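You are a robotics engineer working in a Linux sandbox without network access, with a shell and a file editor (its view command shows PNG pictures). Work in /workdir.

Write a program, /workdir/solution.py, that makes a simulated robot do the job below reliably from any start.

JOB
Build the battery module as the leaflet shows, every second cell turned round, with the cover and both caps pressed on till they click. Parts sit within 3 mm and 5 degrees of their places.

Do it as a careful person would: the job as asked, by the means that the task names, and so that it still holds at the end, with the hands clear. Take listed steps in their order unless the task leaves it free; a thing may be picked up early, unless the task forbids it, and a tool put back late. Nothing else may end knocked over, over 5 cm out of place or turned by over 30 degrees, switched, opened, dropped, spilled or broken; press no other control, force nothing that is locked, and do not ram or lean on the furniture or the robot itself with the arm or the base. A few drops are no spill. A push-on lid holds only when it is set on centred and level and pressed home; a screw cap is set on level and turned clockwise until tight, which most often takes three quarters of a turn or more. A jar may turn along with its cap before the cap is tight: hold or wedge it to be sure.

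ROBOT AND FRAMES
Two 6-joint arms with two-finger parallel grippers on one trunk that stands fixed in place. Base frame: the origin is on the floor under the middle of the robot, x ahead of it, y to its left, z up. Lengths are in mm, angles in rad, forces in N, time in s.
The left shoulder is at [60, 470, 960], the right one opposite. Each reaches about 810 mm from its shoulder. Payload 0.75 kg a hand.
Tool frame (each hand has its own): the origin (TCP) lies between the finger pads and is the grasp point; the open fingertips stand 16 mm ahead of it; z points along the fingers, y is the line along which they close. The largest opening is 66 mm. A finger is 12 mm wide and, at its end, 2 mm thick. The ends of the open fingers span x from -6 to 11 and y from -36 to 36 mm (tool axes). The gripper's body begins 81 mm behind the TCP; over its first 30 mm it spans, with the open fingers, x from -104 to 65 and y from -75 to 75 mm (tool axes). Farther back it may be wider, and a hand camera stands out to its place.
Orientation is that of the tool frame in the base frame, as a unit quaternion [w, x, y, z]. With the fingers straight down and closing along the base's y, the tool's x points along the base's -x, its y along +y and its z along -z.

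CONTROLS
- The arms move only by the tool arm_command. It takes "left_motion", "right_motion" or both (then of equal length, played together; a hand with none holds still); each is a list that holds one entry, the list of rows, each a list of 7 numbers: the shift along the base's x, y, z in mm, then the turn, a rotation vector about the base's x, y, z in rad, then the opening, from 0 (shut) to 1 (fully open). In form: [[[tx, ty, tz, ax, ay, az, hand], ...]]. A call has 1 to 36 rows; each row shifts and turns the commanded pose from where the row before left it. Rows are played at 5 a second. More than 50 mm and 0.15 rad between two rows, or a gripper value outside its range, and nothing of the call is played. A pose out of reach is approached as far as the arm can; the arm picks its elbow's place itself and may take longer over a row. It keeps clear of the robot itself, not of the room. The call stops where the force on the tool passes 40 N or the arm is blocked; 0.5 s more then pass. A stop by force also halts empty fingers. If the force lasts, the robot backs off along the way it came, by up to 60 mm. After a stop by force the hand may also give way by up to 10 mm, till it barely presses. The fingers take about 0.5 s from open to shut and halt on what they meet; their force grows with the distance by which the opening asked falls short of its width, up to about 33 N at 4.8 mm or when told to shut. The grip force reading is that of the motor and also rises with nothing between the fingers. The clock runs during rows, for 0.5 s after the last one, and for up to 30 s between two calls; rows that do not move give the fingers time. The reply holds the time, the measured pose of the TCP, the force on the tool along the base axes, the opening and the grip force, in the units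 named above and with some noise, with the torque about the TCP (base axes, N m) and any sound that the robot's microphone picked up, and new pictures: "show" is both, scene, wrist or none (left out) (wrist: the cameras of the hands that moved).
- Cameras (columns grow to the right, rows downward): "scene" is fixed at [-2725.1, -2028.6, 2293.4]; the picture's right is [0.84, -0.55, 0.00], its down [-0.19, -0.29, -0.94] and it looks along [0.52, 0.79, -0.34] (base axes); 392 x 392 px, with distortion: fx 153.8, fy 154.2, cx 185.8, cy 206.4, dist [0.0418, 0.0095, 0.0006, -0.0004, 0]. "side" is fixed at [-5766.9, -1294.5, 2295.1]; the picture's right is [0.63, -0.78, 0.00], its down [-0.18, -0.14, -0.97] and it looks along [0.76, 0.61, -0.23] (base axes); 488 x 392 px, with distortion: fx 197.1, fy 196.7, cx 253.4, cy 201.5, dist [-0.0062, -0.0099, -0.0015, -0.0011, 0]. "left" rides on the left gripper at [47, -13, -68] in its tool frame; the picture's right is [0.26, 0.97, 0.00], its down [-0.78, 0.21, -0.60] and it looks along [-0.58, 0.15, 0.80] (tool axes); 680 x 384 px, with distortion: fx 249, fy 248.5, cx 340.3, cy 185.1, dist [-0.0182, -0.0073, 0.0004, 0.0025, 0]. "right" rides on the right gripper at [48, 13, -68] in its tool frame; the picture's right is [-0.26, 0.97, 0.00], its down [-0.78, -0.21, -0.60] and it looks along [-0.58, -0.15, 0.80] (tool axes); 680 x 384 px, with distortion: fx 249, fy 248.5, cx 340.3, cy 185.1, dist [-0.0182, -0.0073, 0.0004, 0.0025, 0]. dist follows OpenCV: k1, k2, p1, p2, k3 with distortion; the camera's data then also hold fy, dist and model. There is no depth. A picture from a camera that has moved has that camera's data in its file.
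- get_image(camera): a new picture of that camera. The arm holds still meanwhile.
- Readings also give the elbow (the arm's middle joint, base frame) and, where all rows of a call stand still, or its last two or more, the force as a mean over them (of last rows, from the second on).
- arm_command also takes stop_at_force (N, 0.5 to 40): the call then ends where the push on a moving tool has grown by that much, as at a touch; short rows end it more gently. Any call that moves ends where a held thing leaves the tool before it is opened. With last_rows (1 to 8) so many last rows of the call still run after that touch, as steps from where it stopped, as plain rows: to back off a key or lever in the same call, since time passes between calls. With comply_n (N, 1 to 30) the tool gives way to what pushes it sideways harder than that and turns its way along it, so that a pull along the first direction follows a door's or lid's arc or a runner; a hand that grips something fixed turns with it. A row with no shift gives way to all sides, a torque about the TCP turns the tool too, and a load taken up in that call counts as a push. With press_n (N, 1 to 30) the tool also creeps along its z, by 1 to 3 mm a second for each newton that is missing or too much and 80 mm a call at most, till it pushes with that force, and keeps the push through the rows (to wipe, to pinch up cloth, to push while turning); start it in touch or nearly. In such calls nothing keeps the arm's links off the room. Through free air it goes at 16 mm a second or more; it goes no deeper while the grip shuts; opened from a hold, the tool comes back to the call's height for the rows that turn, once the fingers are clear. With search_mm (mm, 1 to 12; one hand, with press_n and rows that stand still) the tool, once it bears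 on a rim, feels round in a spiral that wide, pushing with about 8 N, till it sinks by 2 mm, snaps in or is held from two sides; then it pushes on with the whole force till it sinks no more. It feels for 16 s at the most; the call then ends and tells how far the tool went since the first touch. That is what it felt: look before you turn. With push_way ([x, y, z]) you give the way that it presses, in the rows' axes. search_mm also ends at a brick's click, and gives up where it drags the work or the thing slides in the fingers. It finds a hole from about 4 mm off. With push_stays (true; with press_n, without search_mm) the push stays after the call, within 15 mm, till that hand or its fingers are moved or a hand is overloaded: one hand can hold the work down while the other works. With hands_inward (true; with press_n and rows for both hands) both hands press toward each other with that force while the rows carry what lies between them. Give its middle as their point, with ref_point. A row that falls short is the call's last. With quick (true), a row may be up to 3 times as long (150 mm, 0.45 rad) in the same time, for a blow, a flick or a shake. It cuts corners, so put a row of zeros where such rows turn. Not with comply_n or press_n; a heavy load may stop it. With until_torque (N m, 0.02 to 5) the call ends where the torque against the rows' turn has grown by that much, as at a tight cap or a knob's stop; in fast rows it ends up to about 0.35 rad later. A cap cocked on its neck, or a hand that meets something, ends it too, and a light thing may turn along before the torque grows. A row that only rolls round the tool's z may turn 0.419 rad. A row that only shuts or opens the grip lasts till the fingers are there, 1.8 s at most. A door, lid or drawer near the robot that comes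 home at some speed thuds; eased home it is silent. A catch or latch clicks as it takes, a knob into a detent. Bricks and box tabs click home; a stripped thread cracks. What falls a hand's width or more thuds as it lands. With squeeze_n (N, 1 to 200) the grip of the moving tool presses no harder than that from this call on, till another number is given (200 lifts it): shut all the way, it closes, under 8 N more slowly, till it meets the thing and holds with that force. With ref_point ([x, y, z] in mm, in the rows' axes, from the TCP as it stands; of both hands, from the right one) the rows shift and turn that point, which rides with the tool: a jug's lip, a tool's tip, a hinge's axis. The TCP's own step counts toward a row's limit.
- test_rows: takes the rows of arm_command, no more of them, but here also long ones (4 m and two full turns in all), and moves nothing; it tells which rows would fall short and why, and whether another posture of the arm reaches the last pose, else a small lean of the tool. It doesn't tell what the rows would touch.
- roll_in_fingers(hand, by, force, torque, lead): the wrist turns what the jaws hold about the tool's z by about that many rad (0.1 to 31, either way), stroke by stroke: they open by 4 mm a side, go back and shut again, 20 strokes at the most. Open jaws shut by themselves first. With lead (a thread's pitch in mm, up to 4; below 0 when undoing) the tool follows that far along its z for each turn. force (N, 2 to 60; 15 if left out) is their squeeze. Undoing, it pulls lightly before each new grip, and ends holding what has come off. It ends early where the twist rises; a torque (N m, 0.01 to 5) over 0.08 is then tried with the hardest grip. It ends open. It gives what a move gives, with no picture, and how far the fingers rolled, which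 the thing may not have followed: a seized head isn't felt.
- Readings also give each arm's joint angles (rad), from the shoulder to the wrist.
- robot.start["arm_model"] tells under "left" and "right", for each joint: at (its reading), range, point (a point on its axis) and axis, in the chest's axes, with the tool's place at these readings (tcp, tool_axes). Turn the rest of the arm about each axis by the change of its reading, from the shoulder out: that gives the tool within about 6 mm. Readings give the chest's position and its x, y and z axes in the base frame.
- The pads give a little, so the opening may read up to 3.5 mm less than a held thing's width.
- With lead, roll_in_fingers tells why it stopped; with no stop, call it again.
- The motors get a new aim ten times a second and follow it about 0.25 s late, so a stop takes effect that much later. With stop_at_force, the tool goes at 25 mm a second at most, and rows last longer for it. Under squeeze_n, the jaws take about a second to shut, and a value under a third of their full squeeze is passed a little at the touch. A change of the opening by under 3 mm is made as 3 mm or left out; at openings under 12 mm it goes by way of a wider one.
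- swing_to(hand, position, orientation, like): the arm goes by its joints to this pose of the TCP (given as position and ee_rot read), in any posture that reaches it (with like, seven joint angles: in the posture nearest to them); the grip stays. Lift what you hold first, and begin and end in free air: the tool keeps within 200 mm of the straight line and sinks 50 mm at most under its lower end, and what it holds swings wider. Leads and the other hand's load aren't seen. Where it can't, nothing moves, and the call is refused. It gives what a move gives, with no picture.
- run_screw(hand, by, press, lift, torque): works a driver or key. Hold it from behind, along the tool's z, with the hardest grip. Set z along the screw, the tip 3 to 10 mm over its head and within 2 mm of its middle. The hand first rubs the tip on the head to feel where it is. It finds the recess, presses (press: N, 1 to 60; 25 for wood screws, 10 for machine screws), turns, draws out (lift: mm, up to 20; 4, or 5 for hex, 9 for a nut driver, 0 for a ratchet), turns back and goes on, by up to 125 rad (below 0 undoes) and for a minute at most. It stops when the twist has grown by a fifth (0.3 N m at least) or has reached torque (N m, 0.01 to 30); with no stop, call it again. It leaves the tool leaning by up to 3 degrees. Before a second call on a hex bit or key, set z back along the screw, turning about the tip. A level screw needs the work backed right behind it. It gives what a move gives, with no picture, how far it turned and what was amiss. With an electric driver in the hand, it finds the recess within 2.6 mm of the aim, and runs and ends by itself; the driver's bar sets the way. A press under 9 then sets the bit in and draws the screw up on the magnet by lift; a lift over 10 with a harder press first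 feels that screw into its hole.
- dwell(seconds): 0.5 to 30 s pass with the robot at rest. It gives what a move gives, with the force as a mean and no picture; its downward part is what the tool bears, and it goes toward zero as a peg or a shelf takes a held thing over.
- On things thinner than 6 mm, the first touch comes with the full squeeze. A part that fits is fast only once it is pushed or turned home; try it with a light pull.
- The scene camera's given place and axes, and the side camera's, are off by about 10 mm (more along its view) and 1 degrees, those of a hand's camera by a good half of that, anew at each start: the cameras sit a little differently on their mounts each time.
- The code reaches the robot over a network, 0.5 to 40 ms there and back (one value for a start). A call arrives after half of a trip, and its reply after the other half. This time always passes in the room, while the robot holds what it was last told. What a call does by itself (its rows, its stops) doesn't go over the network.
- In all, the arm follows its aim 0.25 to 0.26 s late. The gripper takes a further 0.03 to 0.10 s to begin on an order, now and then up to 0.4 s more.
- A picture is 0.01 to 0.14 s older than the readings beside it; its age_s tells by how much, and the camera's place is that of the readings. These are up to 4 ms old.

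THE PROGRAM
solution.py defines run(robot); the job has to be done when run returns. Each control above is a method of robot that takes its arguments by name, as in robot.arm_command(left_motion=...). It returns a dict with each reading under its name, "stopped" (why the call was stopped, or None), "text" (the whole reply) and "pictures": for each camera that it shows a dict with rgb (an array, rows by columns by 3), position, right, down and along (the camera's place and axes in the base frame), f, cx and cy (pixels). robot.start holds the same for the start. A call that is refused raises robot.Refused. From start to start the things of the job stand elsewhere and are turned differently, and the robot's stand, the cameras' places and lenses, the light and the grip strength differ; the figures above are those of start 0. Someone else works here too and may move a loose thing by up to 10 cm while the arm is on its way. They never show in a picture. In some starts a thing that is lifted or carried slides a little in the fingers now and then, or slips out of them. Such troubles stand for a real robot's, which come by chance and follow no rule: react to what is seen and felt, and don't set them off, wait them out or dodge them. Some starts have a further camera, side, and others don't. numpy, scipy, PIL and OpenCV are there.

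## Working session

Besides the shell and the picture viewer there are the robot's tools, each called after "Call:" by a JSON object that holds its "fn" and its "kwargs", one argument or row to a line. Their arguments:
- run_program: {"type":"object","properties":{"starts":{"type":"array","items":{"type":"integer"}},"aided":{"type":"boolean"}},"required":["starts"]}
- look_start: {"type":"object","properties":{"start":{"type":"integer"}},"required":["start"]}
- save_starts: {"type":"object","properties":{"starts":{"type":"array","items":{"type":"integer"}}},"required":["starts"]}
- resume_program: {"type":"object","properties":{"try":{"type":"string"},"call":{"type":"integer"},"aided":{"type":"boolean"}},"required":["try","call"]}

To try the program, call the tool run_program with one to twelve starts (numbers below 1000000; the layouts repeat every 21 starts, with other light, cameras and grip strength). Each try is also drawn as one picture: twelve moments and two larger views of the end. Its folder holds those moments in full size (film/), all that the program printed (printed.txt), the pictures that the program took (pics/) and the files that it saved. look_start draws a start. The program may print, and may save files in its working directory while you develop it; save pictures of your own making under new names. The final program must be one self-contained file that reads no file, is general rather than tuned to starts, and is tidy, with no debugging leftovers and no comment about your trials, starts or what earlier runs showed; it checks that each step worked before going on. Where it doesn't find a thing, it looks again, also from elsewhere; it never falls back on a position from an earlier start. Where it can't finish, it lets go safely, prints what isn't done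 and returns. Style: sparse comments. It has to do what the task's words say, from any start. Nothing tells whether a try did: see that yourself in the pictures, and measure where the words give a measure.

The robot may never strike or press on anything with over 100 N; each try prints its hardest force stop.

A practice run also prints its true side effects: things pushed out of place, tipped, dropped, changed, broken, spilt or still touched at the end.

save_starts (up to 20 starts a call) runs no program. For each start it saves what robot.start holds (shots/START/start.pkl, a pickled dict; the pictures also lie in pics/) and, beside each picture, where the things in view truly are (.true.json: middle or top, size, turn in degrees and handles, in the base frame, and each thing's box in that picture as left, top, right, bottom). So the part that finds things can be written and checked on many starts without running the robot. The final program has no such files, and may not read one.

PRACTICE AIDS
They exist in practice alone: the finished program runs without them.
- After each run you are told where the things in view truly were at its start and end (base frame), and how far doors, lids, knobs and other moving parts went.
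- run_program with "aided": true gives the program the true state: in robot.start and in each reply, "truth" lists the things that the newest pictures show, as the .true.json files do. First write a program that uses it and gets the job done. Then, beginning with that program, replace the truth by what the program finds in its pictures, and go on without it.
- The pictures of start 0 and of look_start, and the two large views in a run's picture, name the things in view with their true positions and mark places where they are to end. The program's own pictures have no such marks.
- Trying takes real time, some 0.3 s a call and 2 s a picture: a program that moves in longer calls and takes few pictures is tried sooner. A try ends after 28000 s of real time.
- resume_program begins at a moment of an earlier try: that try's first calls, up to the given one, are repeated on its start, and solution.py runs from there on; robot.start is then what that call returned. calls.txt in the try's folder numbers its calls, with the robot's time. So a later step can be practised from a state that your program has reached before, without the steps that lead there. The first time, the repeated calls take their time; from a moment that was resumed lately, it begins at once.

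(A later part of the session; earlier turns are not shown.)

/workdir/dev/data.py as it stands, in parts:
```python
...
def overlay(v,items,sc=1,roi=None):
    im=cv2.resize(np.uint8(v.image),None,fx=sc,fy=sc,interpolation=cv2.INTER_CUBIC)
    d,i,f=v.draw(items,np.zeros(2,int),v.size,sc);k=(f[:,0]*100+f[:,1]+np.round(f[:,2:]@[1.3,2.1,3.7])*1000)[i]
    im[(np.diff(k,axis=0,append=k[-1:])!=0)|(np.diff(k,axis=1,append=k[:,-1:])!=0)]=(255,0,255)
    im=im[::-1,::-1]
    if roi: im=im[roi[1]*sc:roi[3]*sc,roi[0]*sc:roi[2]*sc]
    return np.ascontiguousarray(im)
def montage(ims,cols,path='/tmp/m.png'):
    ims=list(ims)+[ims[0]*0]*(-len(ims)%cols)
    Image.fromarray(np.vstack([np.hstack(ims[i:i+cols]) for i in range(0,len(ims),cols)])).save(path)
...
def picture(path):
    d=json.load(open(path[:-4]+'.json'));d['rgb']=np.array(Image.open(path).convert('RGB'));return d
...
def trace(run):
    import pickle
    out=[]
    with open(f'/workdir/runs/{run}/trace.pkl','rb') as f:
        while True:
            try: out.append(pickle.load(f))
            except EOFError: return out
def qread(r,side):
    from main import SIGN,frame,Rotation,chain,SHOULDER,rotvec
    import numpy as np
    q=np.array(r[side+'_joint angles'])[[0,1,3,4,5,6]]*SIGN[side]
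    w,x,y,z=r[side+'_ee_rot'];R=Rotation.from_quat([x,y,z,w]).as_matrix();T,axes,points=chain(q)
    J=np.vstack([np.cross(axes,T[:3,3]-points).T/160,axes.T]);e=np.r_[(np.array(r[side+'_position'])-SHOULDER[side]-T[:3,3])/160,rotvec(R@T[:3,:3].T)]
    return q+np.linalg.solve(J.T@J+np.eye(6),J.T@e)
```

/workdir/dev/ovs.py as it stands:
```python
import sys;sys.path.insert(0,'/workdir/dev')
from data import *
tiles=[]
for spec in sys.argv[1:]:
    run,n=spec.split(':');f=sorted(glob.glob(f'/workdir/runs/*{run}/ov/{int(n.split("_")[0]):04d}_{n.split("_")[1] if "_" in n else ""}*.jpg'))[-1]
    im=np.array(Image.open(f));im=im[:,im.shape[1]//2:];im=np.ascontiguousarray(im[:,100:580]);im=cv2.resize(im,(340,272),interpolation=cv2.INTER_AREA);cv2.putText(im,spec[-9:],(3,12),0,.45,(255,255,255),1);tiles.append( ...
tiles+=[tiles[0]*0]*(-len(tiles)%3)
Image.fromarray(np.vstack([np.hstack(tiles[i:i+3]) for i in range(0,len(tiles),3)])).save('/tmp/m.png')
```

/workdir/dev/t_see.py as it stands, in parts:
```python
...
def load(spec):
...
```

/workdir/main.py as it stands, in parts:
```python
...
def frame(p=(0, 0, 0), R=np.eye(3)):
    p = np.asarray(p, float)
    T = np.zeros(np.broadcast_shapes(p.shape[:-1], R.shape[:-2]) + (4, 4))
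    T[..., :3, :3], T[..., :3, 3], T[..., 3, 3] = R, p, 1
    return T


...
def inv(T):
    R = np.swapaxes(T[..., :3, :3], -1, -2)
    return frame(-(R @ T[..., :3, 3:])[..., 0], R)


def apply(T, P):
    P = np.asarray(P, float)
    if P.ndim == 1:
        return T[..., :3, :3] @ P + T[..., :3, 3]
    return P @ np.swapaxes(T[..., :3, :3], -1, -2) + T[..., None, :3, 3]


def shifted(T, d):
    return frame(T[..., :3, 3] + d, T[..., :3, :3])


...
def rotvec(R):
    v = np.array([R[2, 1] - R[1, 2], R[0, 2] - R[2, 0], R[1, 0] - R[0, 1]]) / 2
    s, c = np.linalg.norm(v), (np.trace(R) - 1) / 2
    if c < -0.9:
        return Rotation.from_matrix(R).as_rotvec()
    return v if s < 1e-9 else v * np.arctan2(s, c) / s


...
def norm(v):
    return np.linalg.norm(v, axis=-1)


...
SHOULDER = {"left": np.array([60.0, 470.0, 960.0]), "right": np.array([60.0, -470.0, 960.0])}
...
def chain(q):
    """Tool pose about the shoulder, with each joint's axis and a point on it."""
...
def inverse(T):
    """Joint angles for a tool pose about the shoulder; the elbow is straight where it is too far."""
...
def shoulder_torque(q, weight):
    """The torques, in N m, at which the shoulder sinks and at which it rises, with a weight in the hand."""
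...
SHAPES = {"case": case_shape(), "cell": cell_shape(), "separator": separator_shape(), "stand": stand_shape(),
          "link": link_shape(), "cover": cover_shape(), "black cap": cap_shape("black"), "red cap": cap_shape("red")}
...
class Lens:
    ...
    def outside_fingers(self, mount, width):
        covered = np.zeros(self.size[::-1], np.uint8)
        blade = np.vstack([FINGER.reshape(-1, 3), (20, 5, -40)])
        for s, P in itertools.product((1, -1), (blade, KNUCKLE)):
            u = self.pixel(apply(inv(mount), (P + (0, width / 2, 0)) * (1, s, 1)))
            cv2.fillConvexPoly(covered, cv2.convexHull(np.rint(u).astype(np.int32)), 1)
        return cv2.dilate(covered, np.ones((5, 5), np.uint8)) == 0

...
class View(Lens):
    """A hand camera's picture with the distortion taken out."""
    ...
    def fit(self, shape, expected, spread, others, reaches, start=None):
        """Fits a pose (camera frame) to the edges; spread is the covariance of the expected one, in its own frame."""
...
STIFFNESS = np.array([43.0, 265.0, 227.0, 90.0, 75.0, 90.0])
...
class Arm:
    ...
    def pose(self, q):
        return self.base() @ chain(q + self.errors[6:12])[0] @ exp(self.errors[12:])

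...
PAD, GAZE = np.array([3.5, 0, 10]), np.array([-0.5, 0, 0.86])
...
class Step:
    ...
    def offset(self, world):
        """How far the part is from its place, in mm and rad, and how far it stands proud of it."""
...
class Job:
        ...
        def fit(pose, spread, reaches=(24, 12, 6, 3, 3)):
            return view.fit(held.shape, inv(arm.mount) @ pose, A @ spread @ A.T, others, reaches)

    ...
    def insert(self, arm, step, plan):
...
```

View /tmp/m.png

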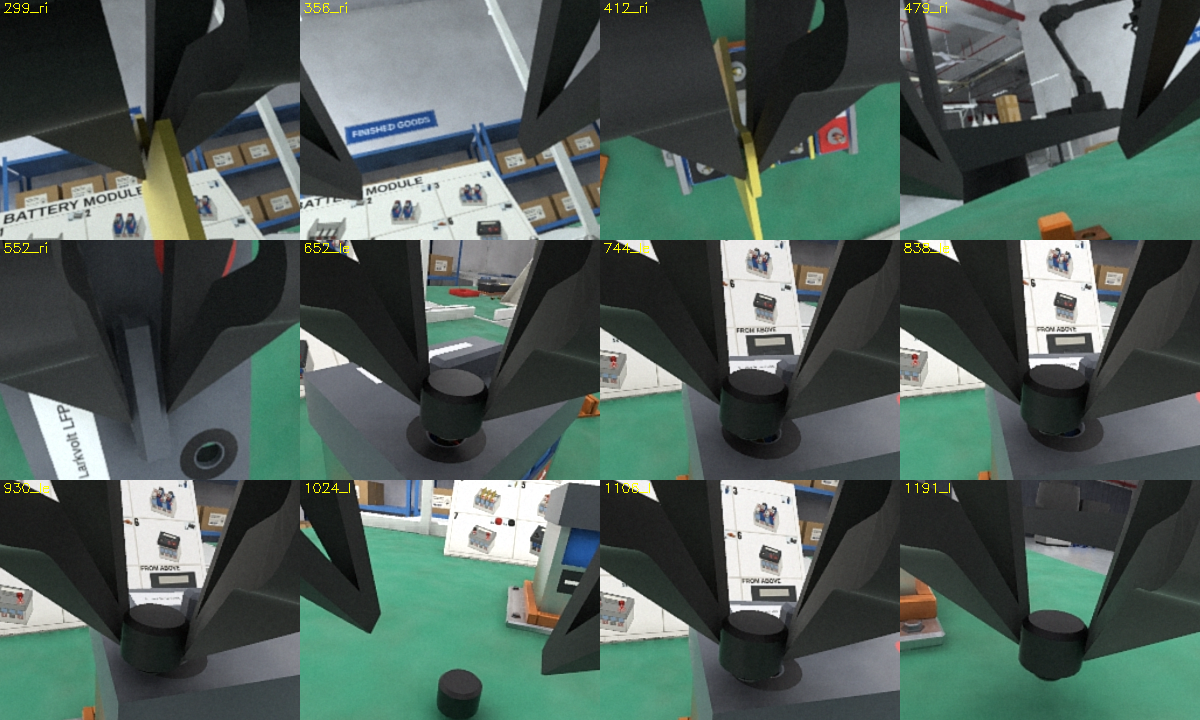

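```bash
cd /workdir; cat > /tmp/h.py <<'EOF'
import sys;sys.path.insert(0,'/workdir/dev')
from data import *
import main;main.dbg=lambda *a:None
cs=sorted(glob.glob('/workdir/runs/043_start1003/ck/*.pkl'))
for c in cs[::-1]:
    n,job=pickle.load(open(c,'rb'))
    if job.arms[0].held and job.arms[0].held.kind=='black cap': break
print(c,[ (s.name,s.offset(job.world)) for s in job.steps if s.kind=='cover'])
cover=[s for s in job.steps if s.kind=='cover'][0].thing;arm=job.arms[0];hp=arm.held.pose
fs=sorted(glob.glob('/workdir/runs/042_start1003/pics/*left.png'),key=lambda f:int(f.split('/')[-1].split('_')[0]))
ims=[]
for f in fs:
    n=int(f.split('/')[-1].split('_')[0])
    if n<645 or n>945: continue
    v=View(picture(f));v.free&=v.outside_fingers(arm.mount,22.5)
    v.q=inverse(shifted(v.read@inv(arm.told_mount),-SHOULDER[arm.side]));v.pose=arm.pose(v.q)@arm.mount
    T=arm.pose(v.q)
    if norm((T[:2,3]-(525,49)))>30: continue
    cap0=inv(v.pose)@frame(apply(T,PAD)-(0,0,13));cov0=inv(v.pose)@cover.pose
    fc=v.fit(SHAPES['black cap'],cap0,np.diag([3,3,4,.05,.05,.001])**2,[(cover.shape,cov0)],(24,12,6,3,3))
    fv=v.fit(cover.shape,cov0,np.diag([2,2,2,.015,.015,.015])**2,[(SHAPES['black cap'],fc.pose)],(12,6,3,3))
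    print(n,'cap %.2f cover %.2f'%(fc.match,fv.match),apply(inv(fv.pose)@fc.pose,(0,0,0))-(-30,49.5,33),'by arm',apply(inv(cov0)@fc.pose,(0,0,0))-(-30,49.5,33),'in hand',(arm.mount@fc.pose)[:3,3],(v.pose@fc.pose)[:2,2])
    ims.append(overlay(v,[(SHAPES['black cap'],fc.pose),(cover.shape,fv.pose)],2,(260,150,420,300)))
montage(ims[::4][:8],4)
EOF
python3 /tmp/h.py; grep -n "black cap" -A14 runs/043_start1003/log.txt | tail -42 | cut -d- -f2- | cut -c1-140 | head -30
```

```text
/workdir/runs/043_start1003/ck/0620_1759.9.pkl [('cover', (np.float64(0.42388144928686916), np.float64(0.009388991878702757), np.float64(0.18362238812132503)))]
652 cap 0.51 cover 0.81 [-7.26  6.69  8.97] by arm [-7.12  7.41  8.27] in hand [15.87 -1.68 16.97] [ 0.09 -0.06]
661 cap 0.56 cover 0.80 [-5.63  6.49  7.84] by arm [-5.51  7.43  6.94] in hand [14.74 -1.67 18.52] [ 0.08 -0.05]
670 cap 0.53 cover 0.79 [-7.9   7.62  7.69] by arm [-7.9   8.59  7.29] in hand [14.96 -1.56 15.87] [ 0.04 -0.02]
679 cap 0.44 cover 0.77 [-8.54  3.13  7.35] by arm [-8.56  4.18  6.61] in hand [11.89 -4.54 18.31] [0.08 0.06]
688 cap 0.40 cover 0.75 [-3.95  4.65  5.73] by arm [-4.05  5.68  5.21] in hand [10.42 -0.48 20.75] [-0.01  0.03]
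697 cap 0.73 cover 0.77 [-7.58  2.43  1.34] by arm [-7.69  3.41  0.8 ] in hand [12.44 -1.44 23.64] [ 0.1 -0.1]
707 cap 0.58 cover 0.80 [-5.5   4.54  3.67] by arm [-5.66  5.51  3.1 ] in hand [10.87 -1.8  20.93] [0.03 0.02]
716 cap 0.56 cover 0.79 [-5.27  6.57  7.71] by arm [-5.23  7.46  6.99] in hand [14.46 -1.5  18.55] [ 0.06 -0.07]
717 cap 0.74 cover 0.93 [-6.2   2.12 17.63] by arm [-6.41  3.18 16.78] in hand [14.23 -0.91 21.77] [ 0.16 -0.02]
726 cap 0.83 cover 0.78 [-2.61  4.98  1.65] by arm [-3.05  5.73  0.95] in hand [12.6  -0.19 24.14] [ 0.15 -0.04]
735 cap 0.84 cover 0.81 [-2.92  6.69  3.79] by arm [-3.32  7.49  3.14] in hand [13.   -0.21 23.49] [ 0.15 -0.03]
744 cap 0.82 cover 0.79 [-2.43  6.57  3.28] by arm [-2.89  7.41  2.41] in hand [12.56  0.07 24.1 ] [ 0.12 -0.04]
753 cap 0.76 cover 0.81 [-3.81  6.86  3.  ] by arm [-4.02  7.99  2.21] in hand [12.35  0.16 24.49] [ 0.13 -0.04]
763 cap 0.71 cover 0.78 [-5.07  6.13  2.02] by arm [-5.59  7.19  1.3 ] in hand [12.83 -0.28 23.74] [ 0.13 -0.04]
772 cap 0.80 cover 0.83 [-5.01  6.3   4.05] by arm [-5.28  7.26  3.21] in hand [12.94 -0.16 23.42] [ 0.12 -0.05]
781 cap 0.70 cover 0.79 [-7.09  6.39  1.89] by arm [-7.16  7.31  1.22] in hand [13.31 -0.66 23.29] [ 0.16 -0.01]
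790 cap 0.80 cover 0.83 [-3.18  6.69  4.94] by arm [-3.62  7.6   4.13] in hand [12.8  -0.05 23.72] [ 0.13 -0.02]
829 cap 0.98 cover 0.85 [-0.2   5.26 17.24] by arm [-0.13  6.04 16.35] in hand [10.67  0.14 23.43] [-0.02 -0.01]
838 cap 0.64 cover 0.80 [-2.43  7.68  3.62] by arm [-2.77  8.51  2.99] in hand [ 9.43  0.12 25.1 ] [0.04 0.08]
847 cap 0.76 cover 0.81 [-5.    8.63  1.31] by arm [-5.46  9.44  0.51] in hand [11.46 -0.37 22.5 ] [-0.   -0.01]
856 cap 0.87 cover 0.80 [-7.14  7.49  4.93] by arm [-7.47  8.34  4.01] in hand [11.35 -0.14 22.49] [-0.02 -0.01]
865 cap 0.81 cover 0.78 [-7.66  9.93  3.53] by arm [-7.92 10.82  2.91] in hand [11.48 -0.37 22.31] [-0.01 -0.01]
875 cap 0.63 cover 0.78 [-2.42  7.37  1.26] by arm [-2.78  8.36  0.57] in hand [ 9.35  0.16 25.15] [0.04 0.09]
884 cap 0.73 cover 0.77 [-8.47 10.97  0.8 ] by arm [-8.98 11.99  0.47] in hand [11.08 -0.12 23.58] [ 0.01 -0.02]
893 cap 0.79 cover 0.78 [-5.91 11.5   1.22] by arm [-6.32 12.48  0.59] in hand [11.03  0.05 23.11] [-0.02 -0.02]
902 cap 0.76 cover 0.79 [-10.     9.74   2.88] by arm [-10.44  10.73   2.16] in hand [14.07 -2.14 18.44] [0.02 0.  ]
903 cap 0.95 cover 0.88 [-3.31  3.75 13.51] by arm [-3.55  4.58 12.67] in hand [10.71  0.3  23.4 ] [-0.02 -0.02]
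912 cap 0.75 cover 0.80 [-6.59  9.67 -0.32] by arm [-7.11 10.62 -1.14] in hand [11.21 -0.02 23.58] [ 0.02 -0.03]
921 cap 0.75 cover 0.80 [-6.5   9.96  0.39] by arm [-6.79 10.83 -0.18] in hand [11.24 -0.05 22.82] [-0.   -0.02]
930 cap 0.79 cover 0.78 [-7.23 10.93  0.92] by arm [-7.52 11.93  0.26] in hand [11.15 -0.08 22.61] [-0.01 -0.03]
939 cap 0.80 cover 0.77 [-9.86  9.59  2.58] by arm [-10.37  10.51   1.88] in hand [11.01  0.1  22.92] [-0.01 -0.01]
280:608 == black cap t=1712 cpu=164 388MB
281:608 pick black cap left (524.8 287.2 740.0) cost 0.7 0 8 True tilt 30 24 over 0.0 q2 1.10 
616 at pick [-0.8 0.8 0.5 | -0.0 -0.1 -0.2]
617 width 22.50 [-1.0 0.6 0.7 | -0.0 -0.1 -0.2]
618 grip 1.00 101 [0.3 0.2 -0.1 | 0.3 -0.2 -0.0] 22.50
285:618 == black cap t=1745 cpu=167 388MB
286:618 place black cap (522.1 47.5 867.4) cost 0.1 0 True over 0.0 q2 1.11
620 == above t=1760 cpu=167 388MB
620 grip 0.93 97 [0.0 0.0 -0.0 | 0.0 0.0 0.0] 22.50
628 gate 6 (0.0 0.0) False [1.4 0.2 4.1 | -0.1 0.0 0.6] [1.0 0.3 -1.6 | 0.2 0.4 0.5]
629 grip 1.00 71 [-0.0 0.0 -0.0 | 0.0 0.0 -0.0] 22.50
637 gate 6 (-0.5 0.0) True [-0.4 0.3 3.8 | 0.0 0.0 0.0] [-0.3 0.4 -3.3 | 0.2 0.5 0.2]
637 end [0.2 0.4 0.0 | 0.2 0.5 0.2] (2.9 -2.3 0.4)
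641 placed 0.79 1.57 0.01 1.57 true (0.0 -0.5 0.8)
294:641 == black cap t=1793 cpu=169 388MB
647 touch left 30.00 [0.6 -0.1 1.5 | 0.0 -0.1 0.2]
648 lean 7 (0.3 0.4 1.2) (1.8 -1.2 3.2)
649 lean 12 (0.2 0.2 1.3) (6.1 -4.9 8.6)
650   # arm_command heard: snap
650 lean 16 (-1.4 1.5 0.4) (-1.8 2.1 8.8)
654 inspect 0.79 0.76 0.00 0.50 true (0.0 0.5 -0.2)
654 == red cap t=1824 cpu=171 388MB
654 pick red cap left (606.2 488.6 740.0) cost 2.1 0 8 True tilt 45 24 over 0.0 q2 1.41 
660 at pick [-0.7 0.3 0.4 | -0.1 -0.1 0.4]
661 width 22.40 [-0.8 0.3 0.5 | -0.1 -0.1 0.4]
662 grip 0.84 101 [0.1 0.2 0.1 | 0.1 -0.1 -0.2] 22.40
662 == red cap t=1849 cpu=174 388MB
662 place red cap (522.3 -51.2 867.2) cost 0.8 0 True over 0.0 q2 0.95
664 == above t=1863 cpu=175 388MB
```

View /tmp/m.png

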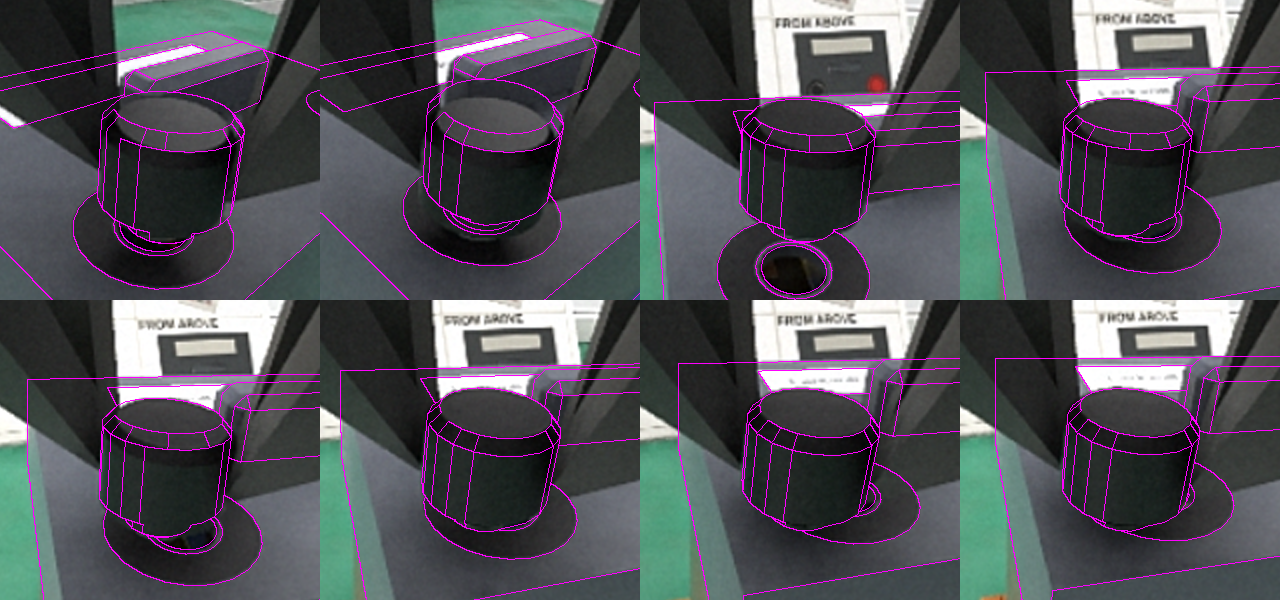

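```bash
cd /workdir; cat > dev/pecks.py <<'EOF'
import sys,glob,re,collections,numpy as np
S=collections.defaultdict(list);OK=collections.defaultdict(list);D=collections.defaultdict(list)
for run in sys.argv[1:]:
  for f in sorted(glob.glob(f'/workdir/runs/{run}*/log.txt')):
    kind=None;cur=None
    for l in open(f):
        m=re.match(r'\d+ == (cell|separator|link|cover|black cap|red cap)',l)
        if m: kind=m.group(1)
        m=re.match(r'\d+ gate (\S+) \((\S+) (\S+)\) (\w+) \[(.*?)\] \[(.*?)\]',l)
        if m:
            key=(kind,m.group(1));b,a=([float(v) for v in m.group(k).replace('|','').split()] for k in (5,6))
            if cur is None or cur[0]!=key: cur=[key,0];S[key].append(cur)
            cur[1]+=1;OK[key].append(m.group(4)=='True');D[key].append(np.subtract(a,b)[:2])
        elif re.match(r'\d+ (end|pick)',l): cur=None
for k in S:
    n=np.array([c[1] for c in S[k]]);print(k,len(n),'pecks',np.bincount(np.minimum(n,9))[1:],'settled %.2f'%np.mean(OK[k]),'drift sd',np.std(D[k],0).round(1))
EOF
python3 dev/pecks.py 037 041 043; grep -n "red cap" -A3 runs/043_start1005/log.txt | head -0; awk '$1>=683 && $1<=768' runs/043_start1005/log.txt | grep -v "^[0-9]* grip" | cut -c1-140
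```

```text
('cell', '95') 69 pecks [66  3] settled 0.97 drift sd [1.7 1.6]
('cell', '56') 69 pecks [63  4  0  2] settled 1.00 drift sd [1.5 1.9]
('cell', '18') 69 pecks [60  6  1  0  0  0  0  1  1] settled 0.90 drift sd [1.2 1.1]
('separator', '76.50') 49 pecks [38  5  2  0  2  0  1  0  1] settled 0.85 drift sd [1.2 1.2]
('separator', '36') 49 pecks [49] settled 0.96 drift sd [1.8 1.7]
('link', '12') 45 pecks [38  4  3] settled 0.96 drift sd [1. 1.]
('cover', '8.20') 15 pecks [11  1  1  2] settled 0.58 drift sd [0.7 0.8]
('black cap', '6') 20 pecks [12  2  0  1  0  0  1  1  3] settled 0.80 drift sd [0.9 0.7]
('red cap', '6') 16 pecks [12  0  2  0  0  0  0  0  2] settled 0.75 drift sd [0.7 0.6]
684 at pick [-0.1 -0.4 1.1 | 0.1 -0.0 0.4]
685 width 22.30 [0.8 -0.1 1.4 | 0.2 -0.4 0.4]
686 == red cap t=2039 cpu=193 387MB
686 place red cap (521.0 -52.4 867.3) cost 0.6 0 True over 0.0 q2 0.96
689 == above t=2059 cpu=193 387MB
697 gate 6 (0.0 0.0) False [2.3 3.4 4.6 | -0.1 0.1 1.9] [1.8 4.5 -0.1 | 0.2 0.5 2.0]
706 gate 6 (0.0 0.0) False [-0.2 1.8 1.5 | -0.1 0.8 2.5] [1.2 4.1 1.9 | 0.2 0.8 2.9]
715 gate 6 (0.0 -0.5) False [-2.1 2.3 0.8 | 0.5 1.0 2.2] [-1.5 2.2 0.6 | 0.0 0.9 2.3]
724 gate 6 (0.0 -0.5) False [-0.9 1.6 1.1 | -0.3 0.9 2.5] [0.3 2.9 -0.2 | -0.2 0.7 2.9]
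733 gate 6 (0.0 -0.5) False [0.2 0.2 2.4 | -1.4 0.5 1.9] [0.6 -0.1 -1.9 | -1.4 0.5 1.9]
742 gate 6 (0.5 -1.0) False [2.0 1.0 4.9 | -0.2 0.1 2.0] [1.4 0.8 -1.0 | -0.4 0.9 2.3]
751 gate 6 (0.0 -1.0) False [0.3 1.2 4.2 | -0.7 0.6 2.5] [0.5 0.2 -1.5 | -0.7 0.6 2.6]
756 gate 6 (0.0 -1.5) True [0.1 -1.0 4.3 | -0.5 0.1 1.0] [-0.2 -1.0 -0.7 | -0.5 0.3 0.9]
757 TROUBLE the red cap does not go in
757 == red cap t=2173 cpu=195 387MB
757 place red cap (521.1 -52.5 867.3) cost 0.6 0 True over 0.0 q2 0.97
758 == above t=2174 cpu=195 387MB
764 gate 6 (0.0 0.0) True [-0.0 -0.0 2.2 | -0.7 0.2 2.3] [-0.2 -0.4 -4.0 | -1.0 0.6 2.1]
764 end [-0.2 -0.4 0.0 | -1.0 0.6 2.1] (1.0 -1.7 -0.1)
768 placed 0.75 1.85 0.00 1.79 true (1.0 0.5 0.8)
768 == red cap t=2192 cpu=197 387MB
```

```bash
cd /workdir/dev; cat tr.py; python3 tr.py 043_start1005 689 716 | cut -c1-150
```

```text
"""per-call joint trace: tr.py run lo hi"""
import sys
sys.path.insert(0,'/workdir');sys.path.insert(0,'/workdir/dev')
from main import *
from data import *
f=lambda v:' '.join('%4.0f'%x for x in v)
for n,k,kw,r,A in trace(sys.argv[1]):
    if not int(sys.argv[2])<=n<=int(sys.argv[3]): continue
    if A is None: print(n,k);continue
    side=A[0];q=qread(r,side);a=A[5];i=max(len(a)-2,0)
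    print(n,side[0],'%2d'%len(a),'dq',f((q-A[3])*1e3),'| q-lead',f((q-a[i])*1e3),'| q-aim',f((q-a[-1])*1e3),'| F',f(r[side+'_wrist_force']),'STOP' if r['stopped'] else '')
    last=A,q
print('q',last[1].round(2),'learnt',f(last[0][2][0]*1e3),'/',f(last[0][2][1]*1e3))
689 l 18 dq   -4   41   53  -65  -59   94 | q-lead   -6   13  -12   32   26  -37 | q-aim   -8   40   -3   19   10  -24 | F  -10   10   -5 
690 l  7 dq    0   22   16  -18  -49   22 | q-lead  -10   19  -19   35   16  -38 | q-aim   -8   44  -10   21   -1  -23 | F   13  -13   -1 
691 l  4 dq    0  -15   10    6   13  -12 | q-lead   -8   56  -16   37   12  -40 | q-aim   -8   30   -7   23   12  -26 | F  -11   10   -3 
692 l  4 dq   -3   19  -11    5    3  -12 | q-lead  -11   19  -18   40   15  -47 | q-aim  -11   44  -18   24   15  -33 | F   -2    2   -3 
693 l  4 dq   -0   -2    2    1  -15    1 | q-lead  -11   67  -15   25   -0  -31 | q-aim  -11   44   -3   25   -0  -31 | F   16  -16   -1 
694 l  4 dq    0  -19   16    9    6  -12 | q-lead  -11   56  -14   36    6  -39 | q-aim  -11   31   -1   21    6  -24 | F  -11    9   -3 
695 l  4 dq    0   15  -31   13   14  -14 | q-lead  -11   20  -14   49   20  -51 | q-aim  -11   43  -28   33   20  -37 | F   11   -8    1 
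696 l  4 dq    0   -1   13   -7  -11    2 | q-lead  -10   61  -17   37    8  -44 | q-aim  -10   39   -6   21    8  -30 | F   11  -10   -1 
697 l  6 dq   -0    8   -2   12   -0   -7 | q-lead  -11    7   -8   33    8  -36 | q-aim  -11   29   -8   33    8  -36 | F   -9    8   -2 
698 l  6 dq    0   -0  -28   21   19  -28 | q-lead  -11   64  -13    5    1  -13 | q-aim  -11   42  -25   21   18  -27 | F   11  -12    2 
699 l 26 dq    3  -20   46  -65  -22   85 | q-lead  -10   56  -19   37   27  -38 | q-aim   -8   34   -7   21   11  -24 | F   -1   -1   -2 
700 l  4 dq    0    0    5   16   -1  -26 | q-lead   -8    8   -2   43    9  -48 | q-aim   -8   31   -2   27    9  -33 | F  -11   11   -3 
701 l  4 dq   -6   12  -17    3    4   -1 | q-lead   -7   15   -4   30   14  -35 | q-aim   -9   41  -16   30   14  -35 | F   -2    2   -1 
702 l  4 dq   -1   -4    2   41    4  -46 | q-lead  -10   62  -22   22   17  -27 | q-aim  -10   37  -12   38   17  -42 | F  -10    9   -3 
703 l  4 dq    0   -0   -2    5    0  -12 | q-lead  -10   37  -20   47   18  -47 | q-aim  -10   37  -10   34   18  -35 | F   -9   10   -3 
704 l  4 dq   -0    0   -0  -13   -1   10 | q-lead  -10   37  -21   36   17  -36 | q-aim  -10   37  -10   22   17  -24 | F  -12    9   -4 
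705 l  4 dq    0   -1   12   -4   -7    2 | q-lead  -10   36   -9   31   10  -35 | q-aim  -10   36    1   18   10  -23 | F   -7    6   -5 
706 l  6 dq   -0    6  -12   18    1  -19 | q-lead  -10    4  -11   36   11  -42 | q-aim  -10   29  -11   36   11  -42 | F  -10    9    0 
707 l  5 dq   -0   -1  -16   24   11  -32 | q-lead  -11   63   -9   15   -2  -24 | q-aim  -11   37  -17   28   14  -36 | F   13  -12    0 
708 l 13 dq    7  -12   30  -93  -23  122 | q-lead  -10   58  -18   35   18  -39 | q-aim   -8   33   -9   22    1  -27 | F    4   -2    0 
709 l  4 dq    0   -0   11   -2   10   -5 | q-lead   -8   33  -14   30   11  -37 | q-aim   -8   33   -5   17   11  -25 | F    6   -3   -0 
710 l  4 dq   -0   12  -21   14    5  -10 | q-lead   -9   17   -7   40   16  -44 | q-aim   -9   42  -16   27   16  -32 | F    7   -6   -1 
711 l  4 dq    0   -3   -7   11    2  -16 | q-lead   -8   63  -28   46   18  -55 | q-aim   -8   39  -21   33   18  -43 | F  -12   12   -2 
712 l  4 dq   -9    1    5   -2   -6  -24 | q-lead  -10   40  -20   30   13  -45 | q-aim  -12   40  -12   30   13  -33 | F   -7    6   -2 
713 l  4 dq    1   -8    9   -5   -5    3 | q-lead  -13   58  -17   26    7  -41 | q-aim  -12   34   -9   26    7  -29 | F   11  -10    1 
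714 l  4 dq    1   -0   12   42   -1  -12 | q-lead  -10   33   -9   13    6  -34 | q-aim  -10   33   -1   26    6  -22 | F   12  -13    1 
715 l  6 dq    1    2   -2   -9   -1    0 | q-lead   -9    4   -3   18    6  -22 | q-aim   -9   27   -3   18    6  -22 | F    5   -5    2 
716 l  6 dq    0   -7   -3   24   11  -37 | q-lead   -9   57    2   19   -5  -27 | q-aim   -9   33   -5   30   12  -39 | F    0   -0   -1 
q [-0.78  0.82  0.99 -0.29  0.58  0.41] learnt   -8    5  -12   -0   -8  -15 /  -10    3  -14   15   15    3
```

```bash
cd /workdir/dev; cat > drift.py <<'EOF'
"""offset of the reached pose from the believed command, in tool space, smoothed over calls"""
import sys
sys.path.insert(0,'/workdir');sys.path.insert(0,'/workdir/dev')
from main import *
from data import *
def series(run):
    out={'left':[],'right':[]}
    for n,k,kw,r,A in trace(run):
        if A is None:
            if k=='swing_to': out[kw['hand']].append((n,None))
            continue
        if r['stopped'] or A[1]: continue
        side=A[0];q=qread(r,side);a=A[5][-1]
        lag=np.array([0,np.mean(shoulder_torque(q,0))/STIFFNESS[1],5e-3,0,3e-3,0])
        T,U=chain(q-lag)[0],chain(a)[0]
        out[side].append((n,np.r_[T[:3,3]-U[:3,3],1e3*rotvec(T[:3,:3]@U[:3,:3].T)]))
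    return out
if __name__=='__main__':
  for run in sys.argv[1:]:
    for side,L in series(run).items():
        print(run,side,'swings',[n for n,v in L if v is None]);L=[x for x in L if x[1] is not None]
        for i in range(0,len(L),max(len(L)//7,1)):
            part=L[i:i+max(len(L)//7,1)];print('  ',part[0][0],np.round(np.median([v for _,v in part],0)))
EOF
python3 drift.py 043_start1005 043_start1003
```

```text
043_start1005 left swings [1]
   3 [ 0. -1.  0. -3.  0. -1.]
   81 [-1. -2.  1. -3. -0. -1.]
   290 [-2. -3.  2. -7.  3. -2.]
   457 [-1. -2.  1.  3. -3.  3.]
   658 [-2. -4.  1. -3. -2.  2.]
   695 [-2. -4.  3.  3. -1.  3.]
   732 [-2. -4.  2.  3. -2.  4.]
   769 [-2. -3.  1.  8.  1.  8.]
043_start1005 right swings [2]
   13 [-1.  1. -0.  1.  4.  1.]
   205 [-2.  2.  1.  4.  5.  3.]
   268 [-2.  1.  1.  0.  4.  1.]
   359 [-2. -0.  1.  2.  3.  3.]
   422 [-1. -1.  2.  1. -2.  2.]
   525 [-1. -2.  1. -2. -2. -1.]
   588 [-2. -3.  3. -1. -4. -1.]
   784 [-1. -1.  3.  1.  7. -1.]
043_start1003 left swings [1]
   3 [ 0. -0. -0. -1. -1.  0.]
   85 [ 0. -1.  1. -0. -2. -1.]
   154 [ 0. -3.  1. -4.  0.  2.]
   447 [ 0. -3.  1. -4.  0.  1.]
   617 [-0. -3.  0. -1.  2.  3.]
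   643 [ 1. -2. -1.  1.  1.  2.]
   669 [-0. -3. -0.  2.  1.  2.]
   709 [-1. -2.  0.  4. -1. -4.]
043_start1003 right swings [2]
   13 [-0.  0. -0.  1. -2.  2.]
   328 [-1. -0. -1.  1.  8.  4.]
   369 [-0. -1. -1.  1.  7.  1.]
   410 [-0. -2. -0.  2.  1.  2.]
   496 [-1. -2.  0.  1. -5.  3.]
   537 [-0. -3. -2. -1. -5.  5.]
   578 [-0. -3.  1. -0. -6.  2.]
   703 [-1. -3.  0. -3. -1.  5.]
```

```bash
cd /workdir; for f in runs/037*/log.txt runs/041*/log.txt runs/043*/log.txt; do awk -v f=$f '/ == /{k=$3" "$4} / place cell/{p=$0} / gate 18/{n++; L[n]=$0; next} / (end|pick) /{if(n>=3){print f, p; for(i=1;i<=n&&i<=11;i++) print "   " L[i]} n=0}' $f; done | cut -c1-150
```

```text
runs/037_start80/log.txt 57 place cell 3 (506.4 -22.7 753.0) cost 1.6 0 True over 1.6 q2 1.02
   71 gate 18 (0.0 0.0) True [0.8 1.1 2.2 | -0.3 0.1 -0.1] [0.3 1.3 -2.2 | -0.7 0.1 -0.0]
   76 gate 18 (0.0 -1.0) True [1.7 -0.4 2.4 | -1.2 0.3 -0.1] [0.8 1.2 -1.5 | -1.2 0.3 -0.1]
   81 gate 18 (-0.5 0.5) True [0.8 1.9 3.3 | -1.3 0.7 -0.3] [-0.3 0.3 -6.8 | -1.8 1.0 -0.4]
runs/041_start126/log.txt 253 place cell 4 (557.4 -145.8 753.1) cost 3.3 15.50 True over 2.5 q2 0.91
   265 gate 18 (0.0 0.0) True [-0.3 -0.7 2.6 | 0.1 -0.3 -0.1] [0.6 0.7 -2.5 | 0.6 -0.7 -0.0]
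   269 gate 18 (-0.5 0.0) True [-1.3 -0.7 2.8 | 0.5 -0.7 -0.0] [-1.1 -0.3 -3.0 | 0.7 -0.8 -0.1]
   273 gate 18 (0.0 -1.5) True [-1.8 -1.6 1.8 | 1.2 -0.9 0.0] [-0.8 -0.6 -0.0 | 1.3 -1.3 -0.3]
   280 gate 18 (0.0 2.0) True [-0.8 0.9 2.0 | 1.4 -1.8 -0.4] [0.4 1.4 -3.2 | 1.7 -2.1 -0.2]
   289 gate 18 (1.0 -2.0) False [-1.4 -2.4 2.6 | 1.5 -1.2 -0.1] [-0.6 -0.9 -0.0 | 1.7 -1.6 -0.3]
   297 gate 18 (0.5 2.5) True [-0.7 1.2 3.5 | 1.6 -2.4 -0.1] [-0.2 1.5 -0.3 | 2.2 -2.4 -0.1]
   301 gate 18 (1.5 -2.0) True [0.2 -2.3 3.0 | 2.1 -1.7 -0.2] [0.6 -0.1 -2.0 | 2.3 -2.2 -0.2]
   308 gate 18 (0.5 2.5) True [-0.5 1.3 2.5 | 1.8 -2.3 -0.0] [0.9 1.9 -4.2 | 2.1 -2.8 -0.2]
runs/043_start1003/log.txt 162 place cell 4 (552.3 -51.3 753.1) cost 2.4 15.50 True over 1.8 q2 1.03
   191 gate 18 (0.0 0.0) False [-0.3 -1.9 3.2 | -0.0 -0.2 0.2] [0.4 -1.5 -2.5 | -0.0 -0.3 -0.1]
   199 gate 18 (0.0 0.5) True [-1.0 -0.6 3.3 | 0.5 0.1 -0.2] [0.2 -0.7 -0.9 | 0.6 -0.4 -0.2]
   208 gate 18 (0.0 1.5) False [-0.9 -0.3 2.3 | 0.3 -1.2 -0.3] [-0.0 -0.1 -1.9 | 0.5 -1.4 -0.3]
   217 gate 18 (0.5 2.0) False [0.8 -0.1 3.9 | 1.3 -0.9 -0.4] [0.9 0.1 -1.8 | 1.4 -1.0 -0.3]
   226 gate 18 (0.0 -2.5) False [-1.1 -1.8 2.4 | 1.2 -0.4 -0.1] [0.5 -1.7 -1.4 | 1.1 -1.0 -0.4]
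   235 gate 18 (-0.5 2.5) False [0.5 -1.4 2.4 | 1.2 -0.2 0.0] [0.5 -1.2 -0.4 | 1.3 -0.3 0.2]
   244 gate 18 (-0.5 2.5) False [0.0 -0.1 3.0 | 1.5 -0.2 -0.2] [-0.7 -0.5 0.9 | 1.5 0.0 -0.1]
   253 gate 18 (-0.5 3.0) False [-0.3 0.1 2.7 | 0.6 -0.8 -0.3] [-0.2 -0.3 2.2 | 0.6 -0.7 -0.2]
   259 gate 18 (0.0 0.0) True [-1.5 -0.8 4.1 | 0.2 0.1 -0.3] [-0.4 -1.0 -1.5 | 0.2 -0.2 -0.1]
   264 gate 18 (0.5 0.0) True [-0.8 -1.4 1.6 | 0.3 -0.2 0.1] [-1.1 -1.7 -1.6 | 0.3 -0.2 0.1]
   273 gate 18 (0.5 1.0) False [-0.7 -1.3 3.1 | 0.8 -0.2 0.0] [0.1 -0.7 1.6 | 1.0 -0.5 -0.2]
```

```bash
cd /workdir/dev; ls ../runs/043_start1005/ov | awk -F_ '$1>=160 && $1<=182' | grep pkl | tr '\n' ' '; ls ../runs/043_start1003/ov | awk -F_ '$1>=370 && $1<=382' | grep pkl | tr '\n' ' '; echo; python3 t_see.py separator start1005:163 start1005:168 start1005:177 start1003:374 2>&1 | grep -v truth | cut -c1-150; python3 ovs.py start1005:163 start1005:168 start1003:374
```

```text
0160_see.pkl 0162_see.pkl 0165_see.pkl 0168_see.pkl 0171_see.pkl 0173_see.pkl 0176_see.pkl 0179_see.pkl 0372_see.pkl 0374_see.pkl 0376_see.pkl 0379_see.pkl 0381_see.pkl 
Traceback (most recent call last):
  File "/workdir/dev/t_see.py", line 19, in <module>
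    job,arm,view,rec=load(spec);W=job.world;view.pose=arm.pose(view.q)@arm.mount
                     ~~~~^^^^^^
  File "/workdir/dev/t_see.py", line 11, in load
    rec=pickle.load(open(f'{d}/ov/{n:04d}_see.pkl','rb'))
                    ~~~~^^^^^^^^^^^^^^^^^^^^^^^^^^^^^^^^
FileNotFoundError: [Errno 2] No such file or directory: '/workdir/runs/043_start1005/ov/0163_see.pkl'Traceback (most recent call last):
  File "/workdir/dev/ovs.py", line 5, in <module>
    run,n=spec.split(':');f=sorted(glob.glob(f'/workdir/runs/*{run}/ov/{int(n.split("_")[0]):04d}_{n.split("_")[1] if "_" in n else ""}*.jpg'))[-1]
                            ~~~~~~~~~~~~~~~~~~~~~~~~~~~~~~~~~~~~~~~~~~~~~~~~~~~~~~~~~~~~~~~~~~~~~~~~~~~~~~~~~~~~~~~~~~~~~~~~~~~~~~~~~~~~~~~~~~~^^^^
IndexError: list index out of range
```

```bash
cd /workdir/dev; python3 t_see.py separator start1005:162 start1005:168 start1005:176 start1003:374 2>&1 | grep -v truth | cut -c1-150; python3 ovs.py start1005:162 start1005:168 start1003:374
```

```text
start1005:162
  dist 189 spotted 0 seen 3.97 agree [1. 1. 0.] [ 497.29 -278.34  792.61] [-0. -0.  1.]
    fit (np.float64(0.84), np.int64(86), array([1., 1., 0.]))
    measure True
  dist 153 spotted 0 seen 4.62 agree [0.84 0.99 0.  ] [ 490.25 -218.68  792.6 ] [0. 0. 1.]
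    fit (np.float64(0.97), np.int64(172), array([0.84, 1.  , 0.  ]))
    measure True
  dist 135 spotted 0 seen 4.27 agree [0.14 0.89 0.  ] [ 483.33 -159.1   792.55] [-0.  0.  1.]
    fit (np.float64(0.92), np.int64(99), array([0.13, 0.95, 0.  ]))
    measure False
start1005:168
  dist 150 spotted 0 seen 5.36 agree [0.91 0.99 0.  ] [ 497.08 -278.08  792.61] [-0. -0.  1.]
    fit (np.float64(0.93), np.int64(149), array([0.91, 0.99, 0.  ]))
    measure True
  dist 131 spotted 0 seen 6.16 agree [0.15 0.93 0.  ] [ 490.03 -218.43  792.6 ] [0. 0. 1.]
    fit (np.float64(0.81), np.int64(85), array([0.14, 0.96, 0.  ]))
    measure False
  dist 138 spotted 0 seen 5.07 agree [0.15 0.94 0.  ] [ 483.17 -158.89  792.56] [-0.  0.  1.]
    fit (np.float64(0.94), np.int64(73), array([0.15, 0.97, 0.  ]))
    measure False
start1005:176
  dist 139 spotted 0 seen 7.18 agree [0.17 0.97 0.  ] [ 497.02 -277.98  792.6 ] [-0. -0.  1.]
    fit (np.float64(0.99), np.int64(104), array([0.17, 0.98, 0.  ]))
    measure True
  dist 176 spotted 0 seen 6.65 agree [0.1  0.97 0.  ] [ 483.08 -158.78  792.56] [-0.  0.  1.]
    fit (np.float64(0.91), np.int64(69), array([0.1 , 0.99, 0.  ]))
    measure False
  dist 147 spotted 0 seen 0.77 agree [0.18 0.98 0.  ] [ 490.06 -218.28  792.61] [-0. -0.  1.]
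    fit (np.float64(0.92), np.int64(86), array([0.19, 0.98, 0.  ]))
    measure True
start1003:374
  dist 153 spotted 0 seen 4.52 agree [0.4  0.7  0.05] [ 550.08 -292.58  792.6 ] [ 0. -0.  1.]
    fit (np.float64(0.39), np.int64(42), array([0.42, 0.89, 0.  ]))
    measure False
```

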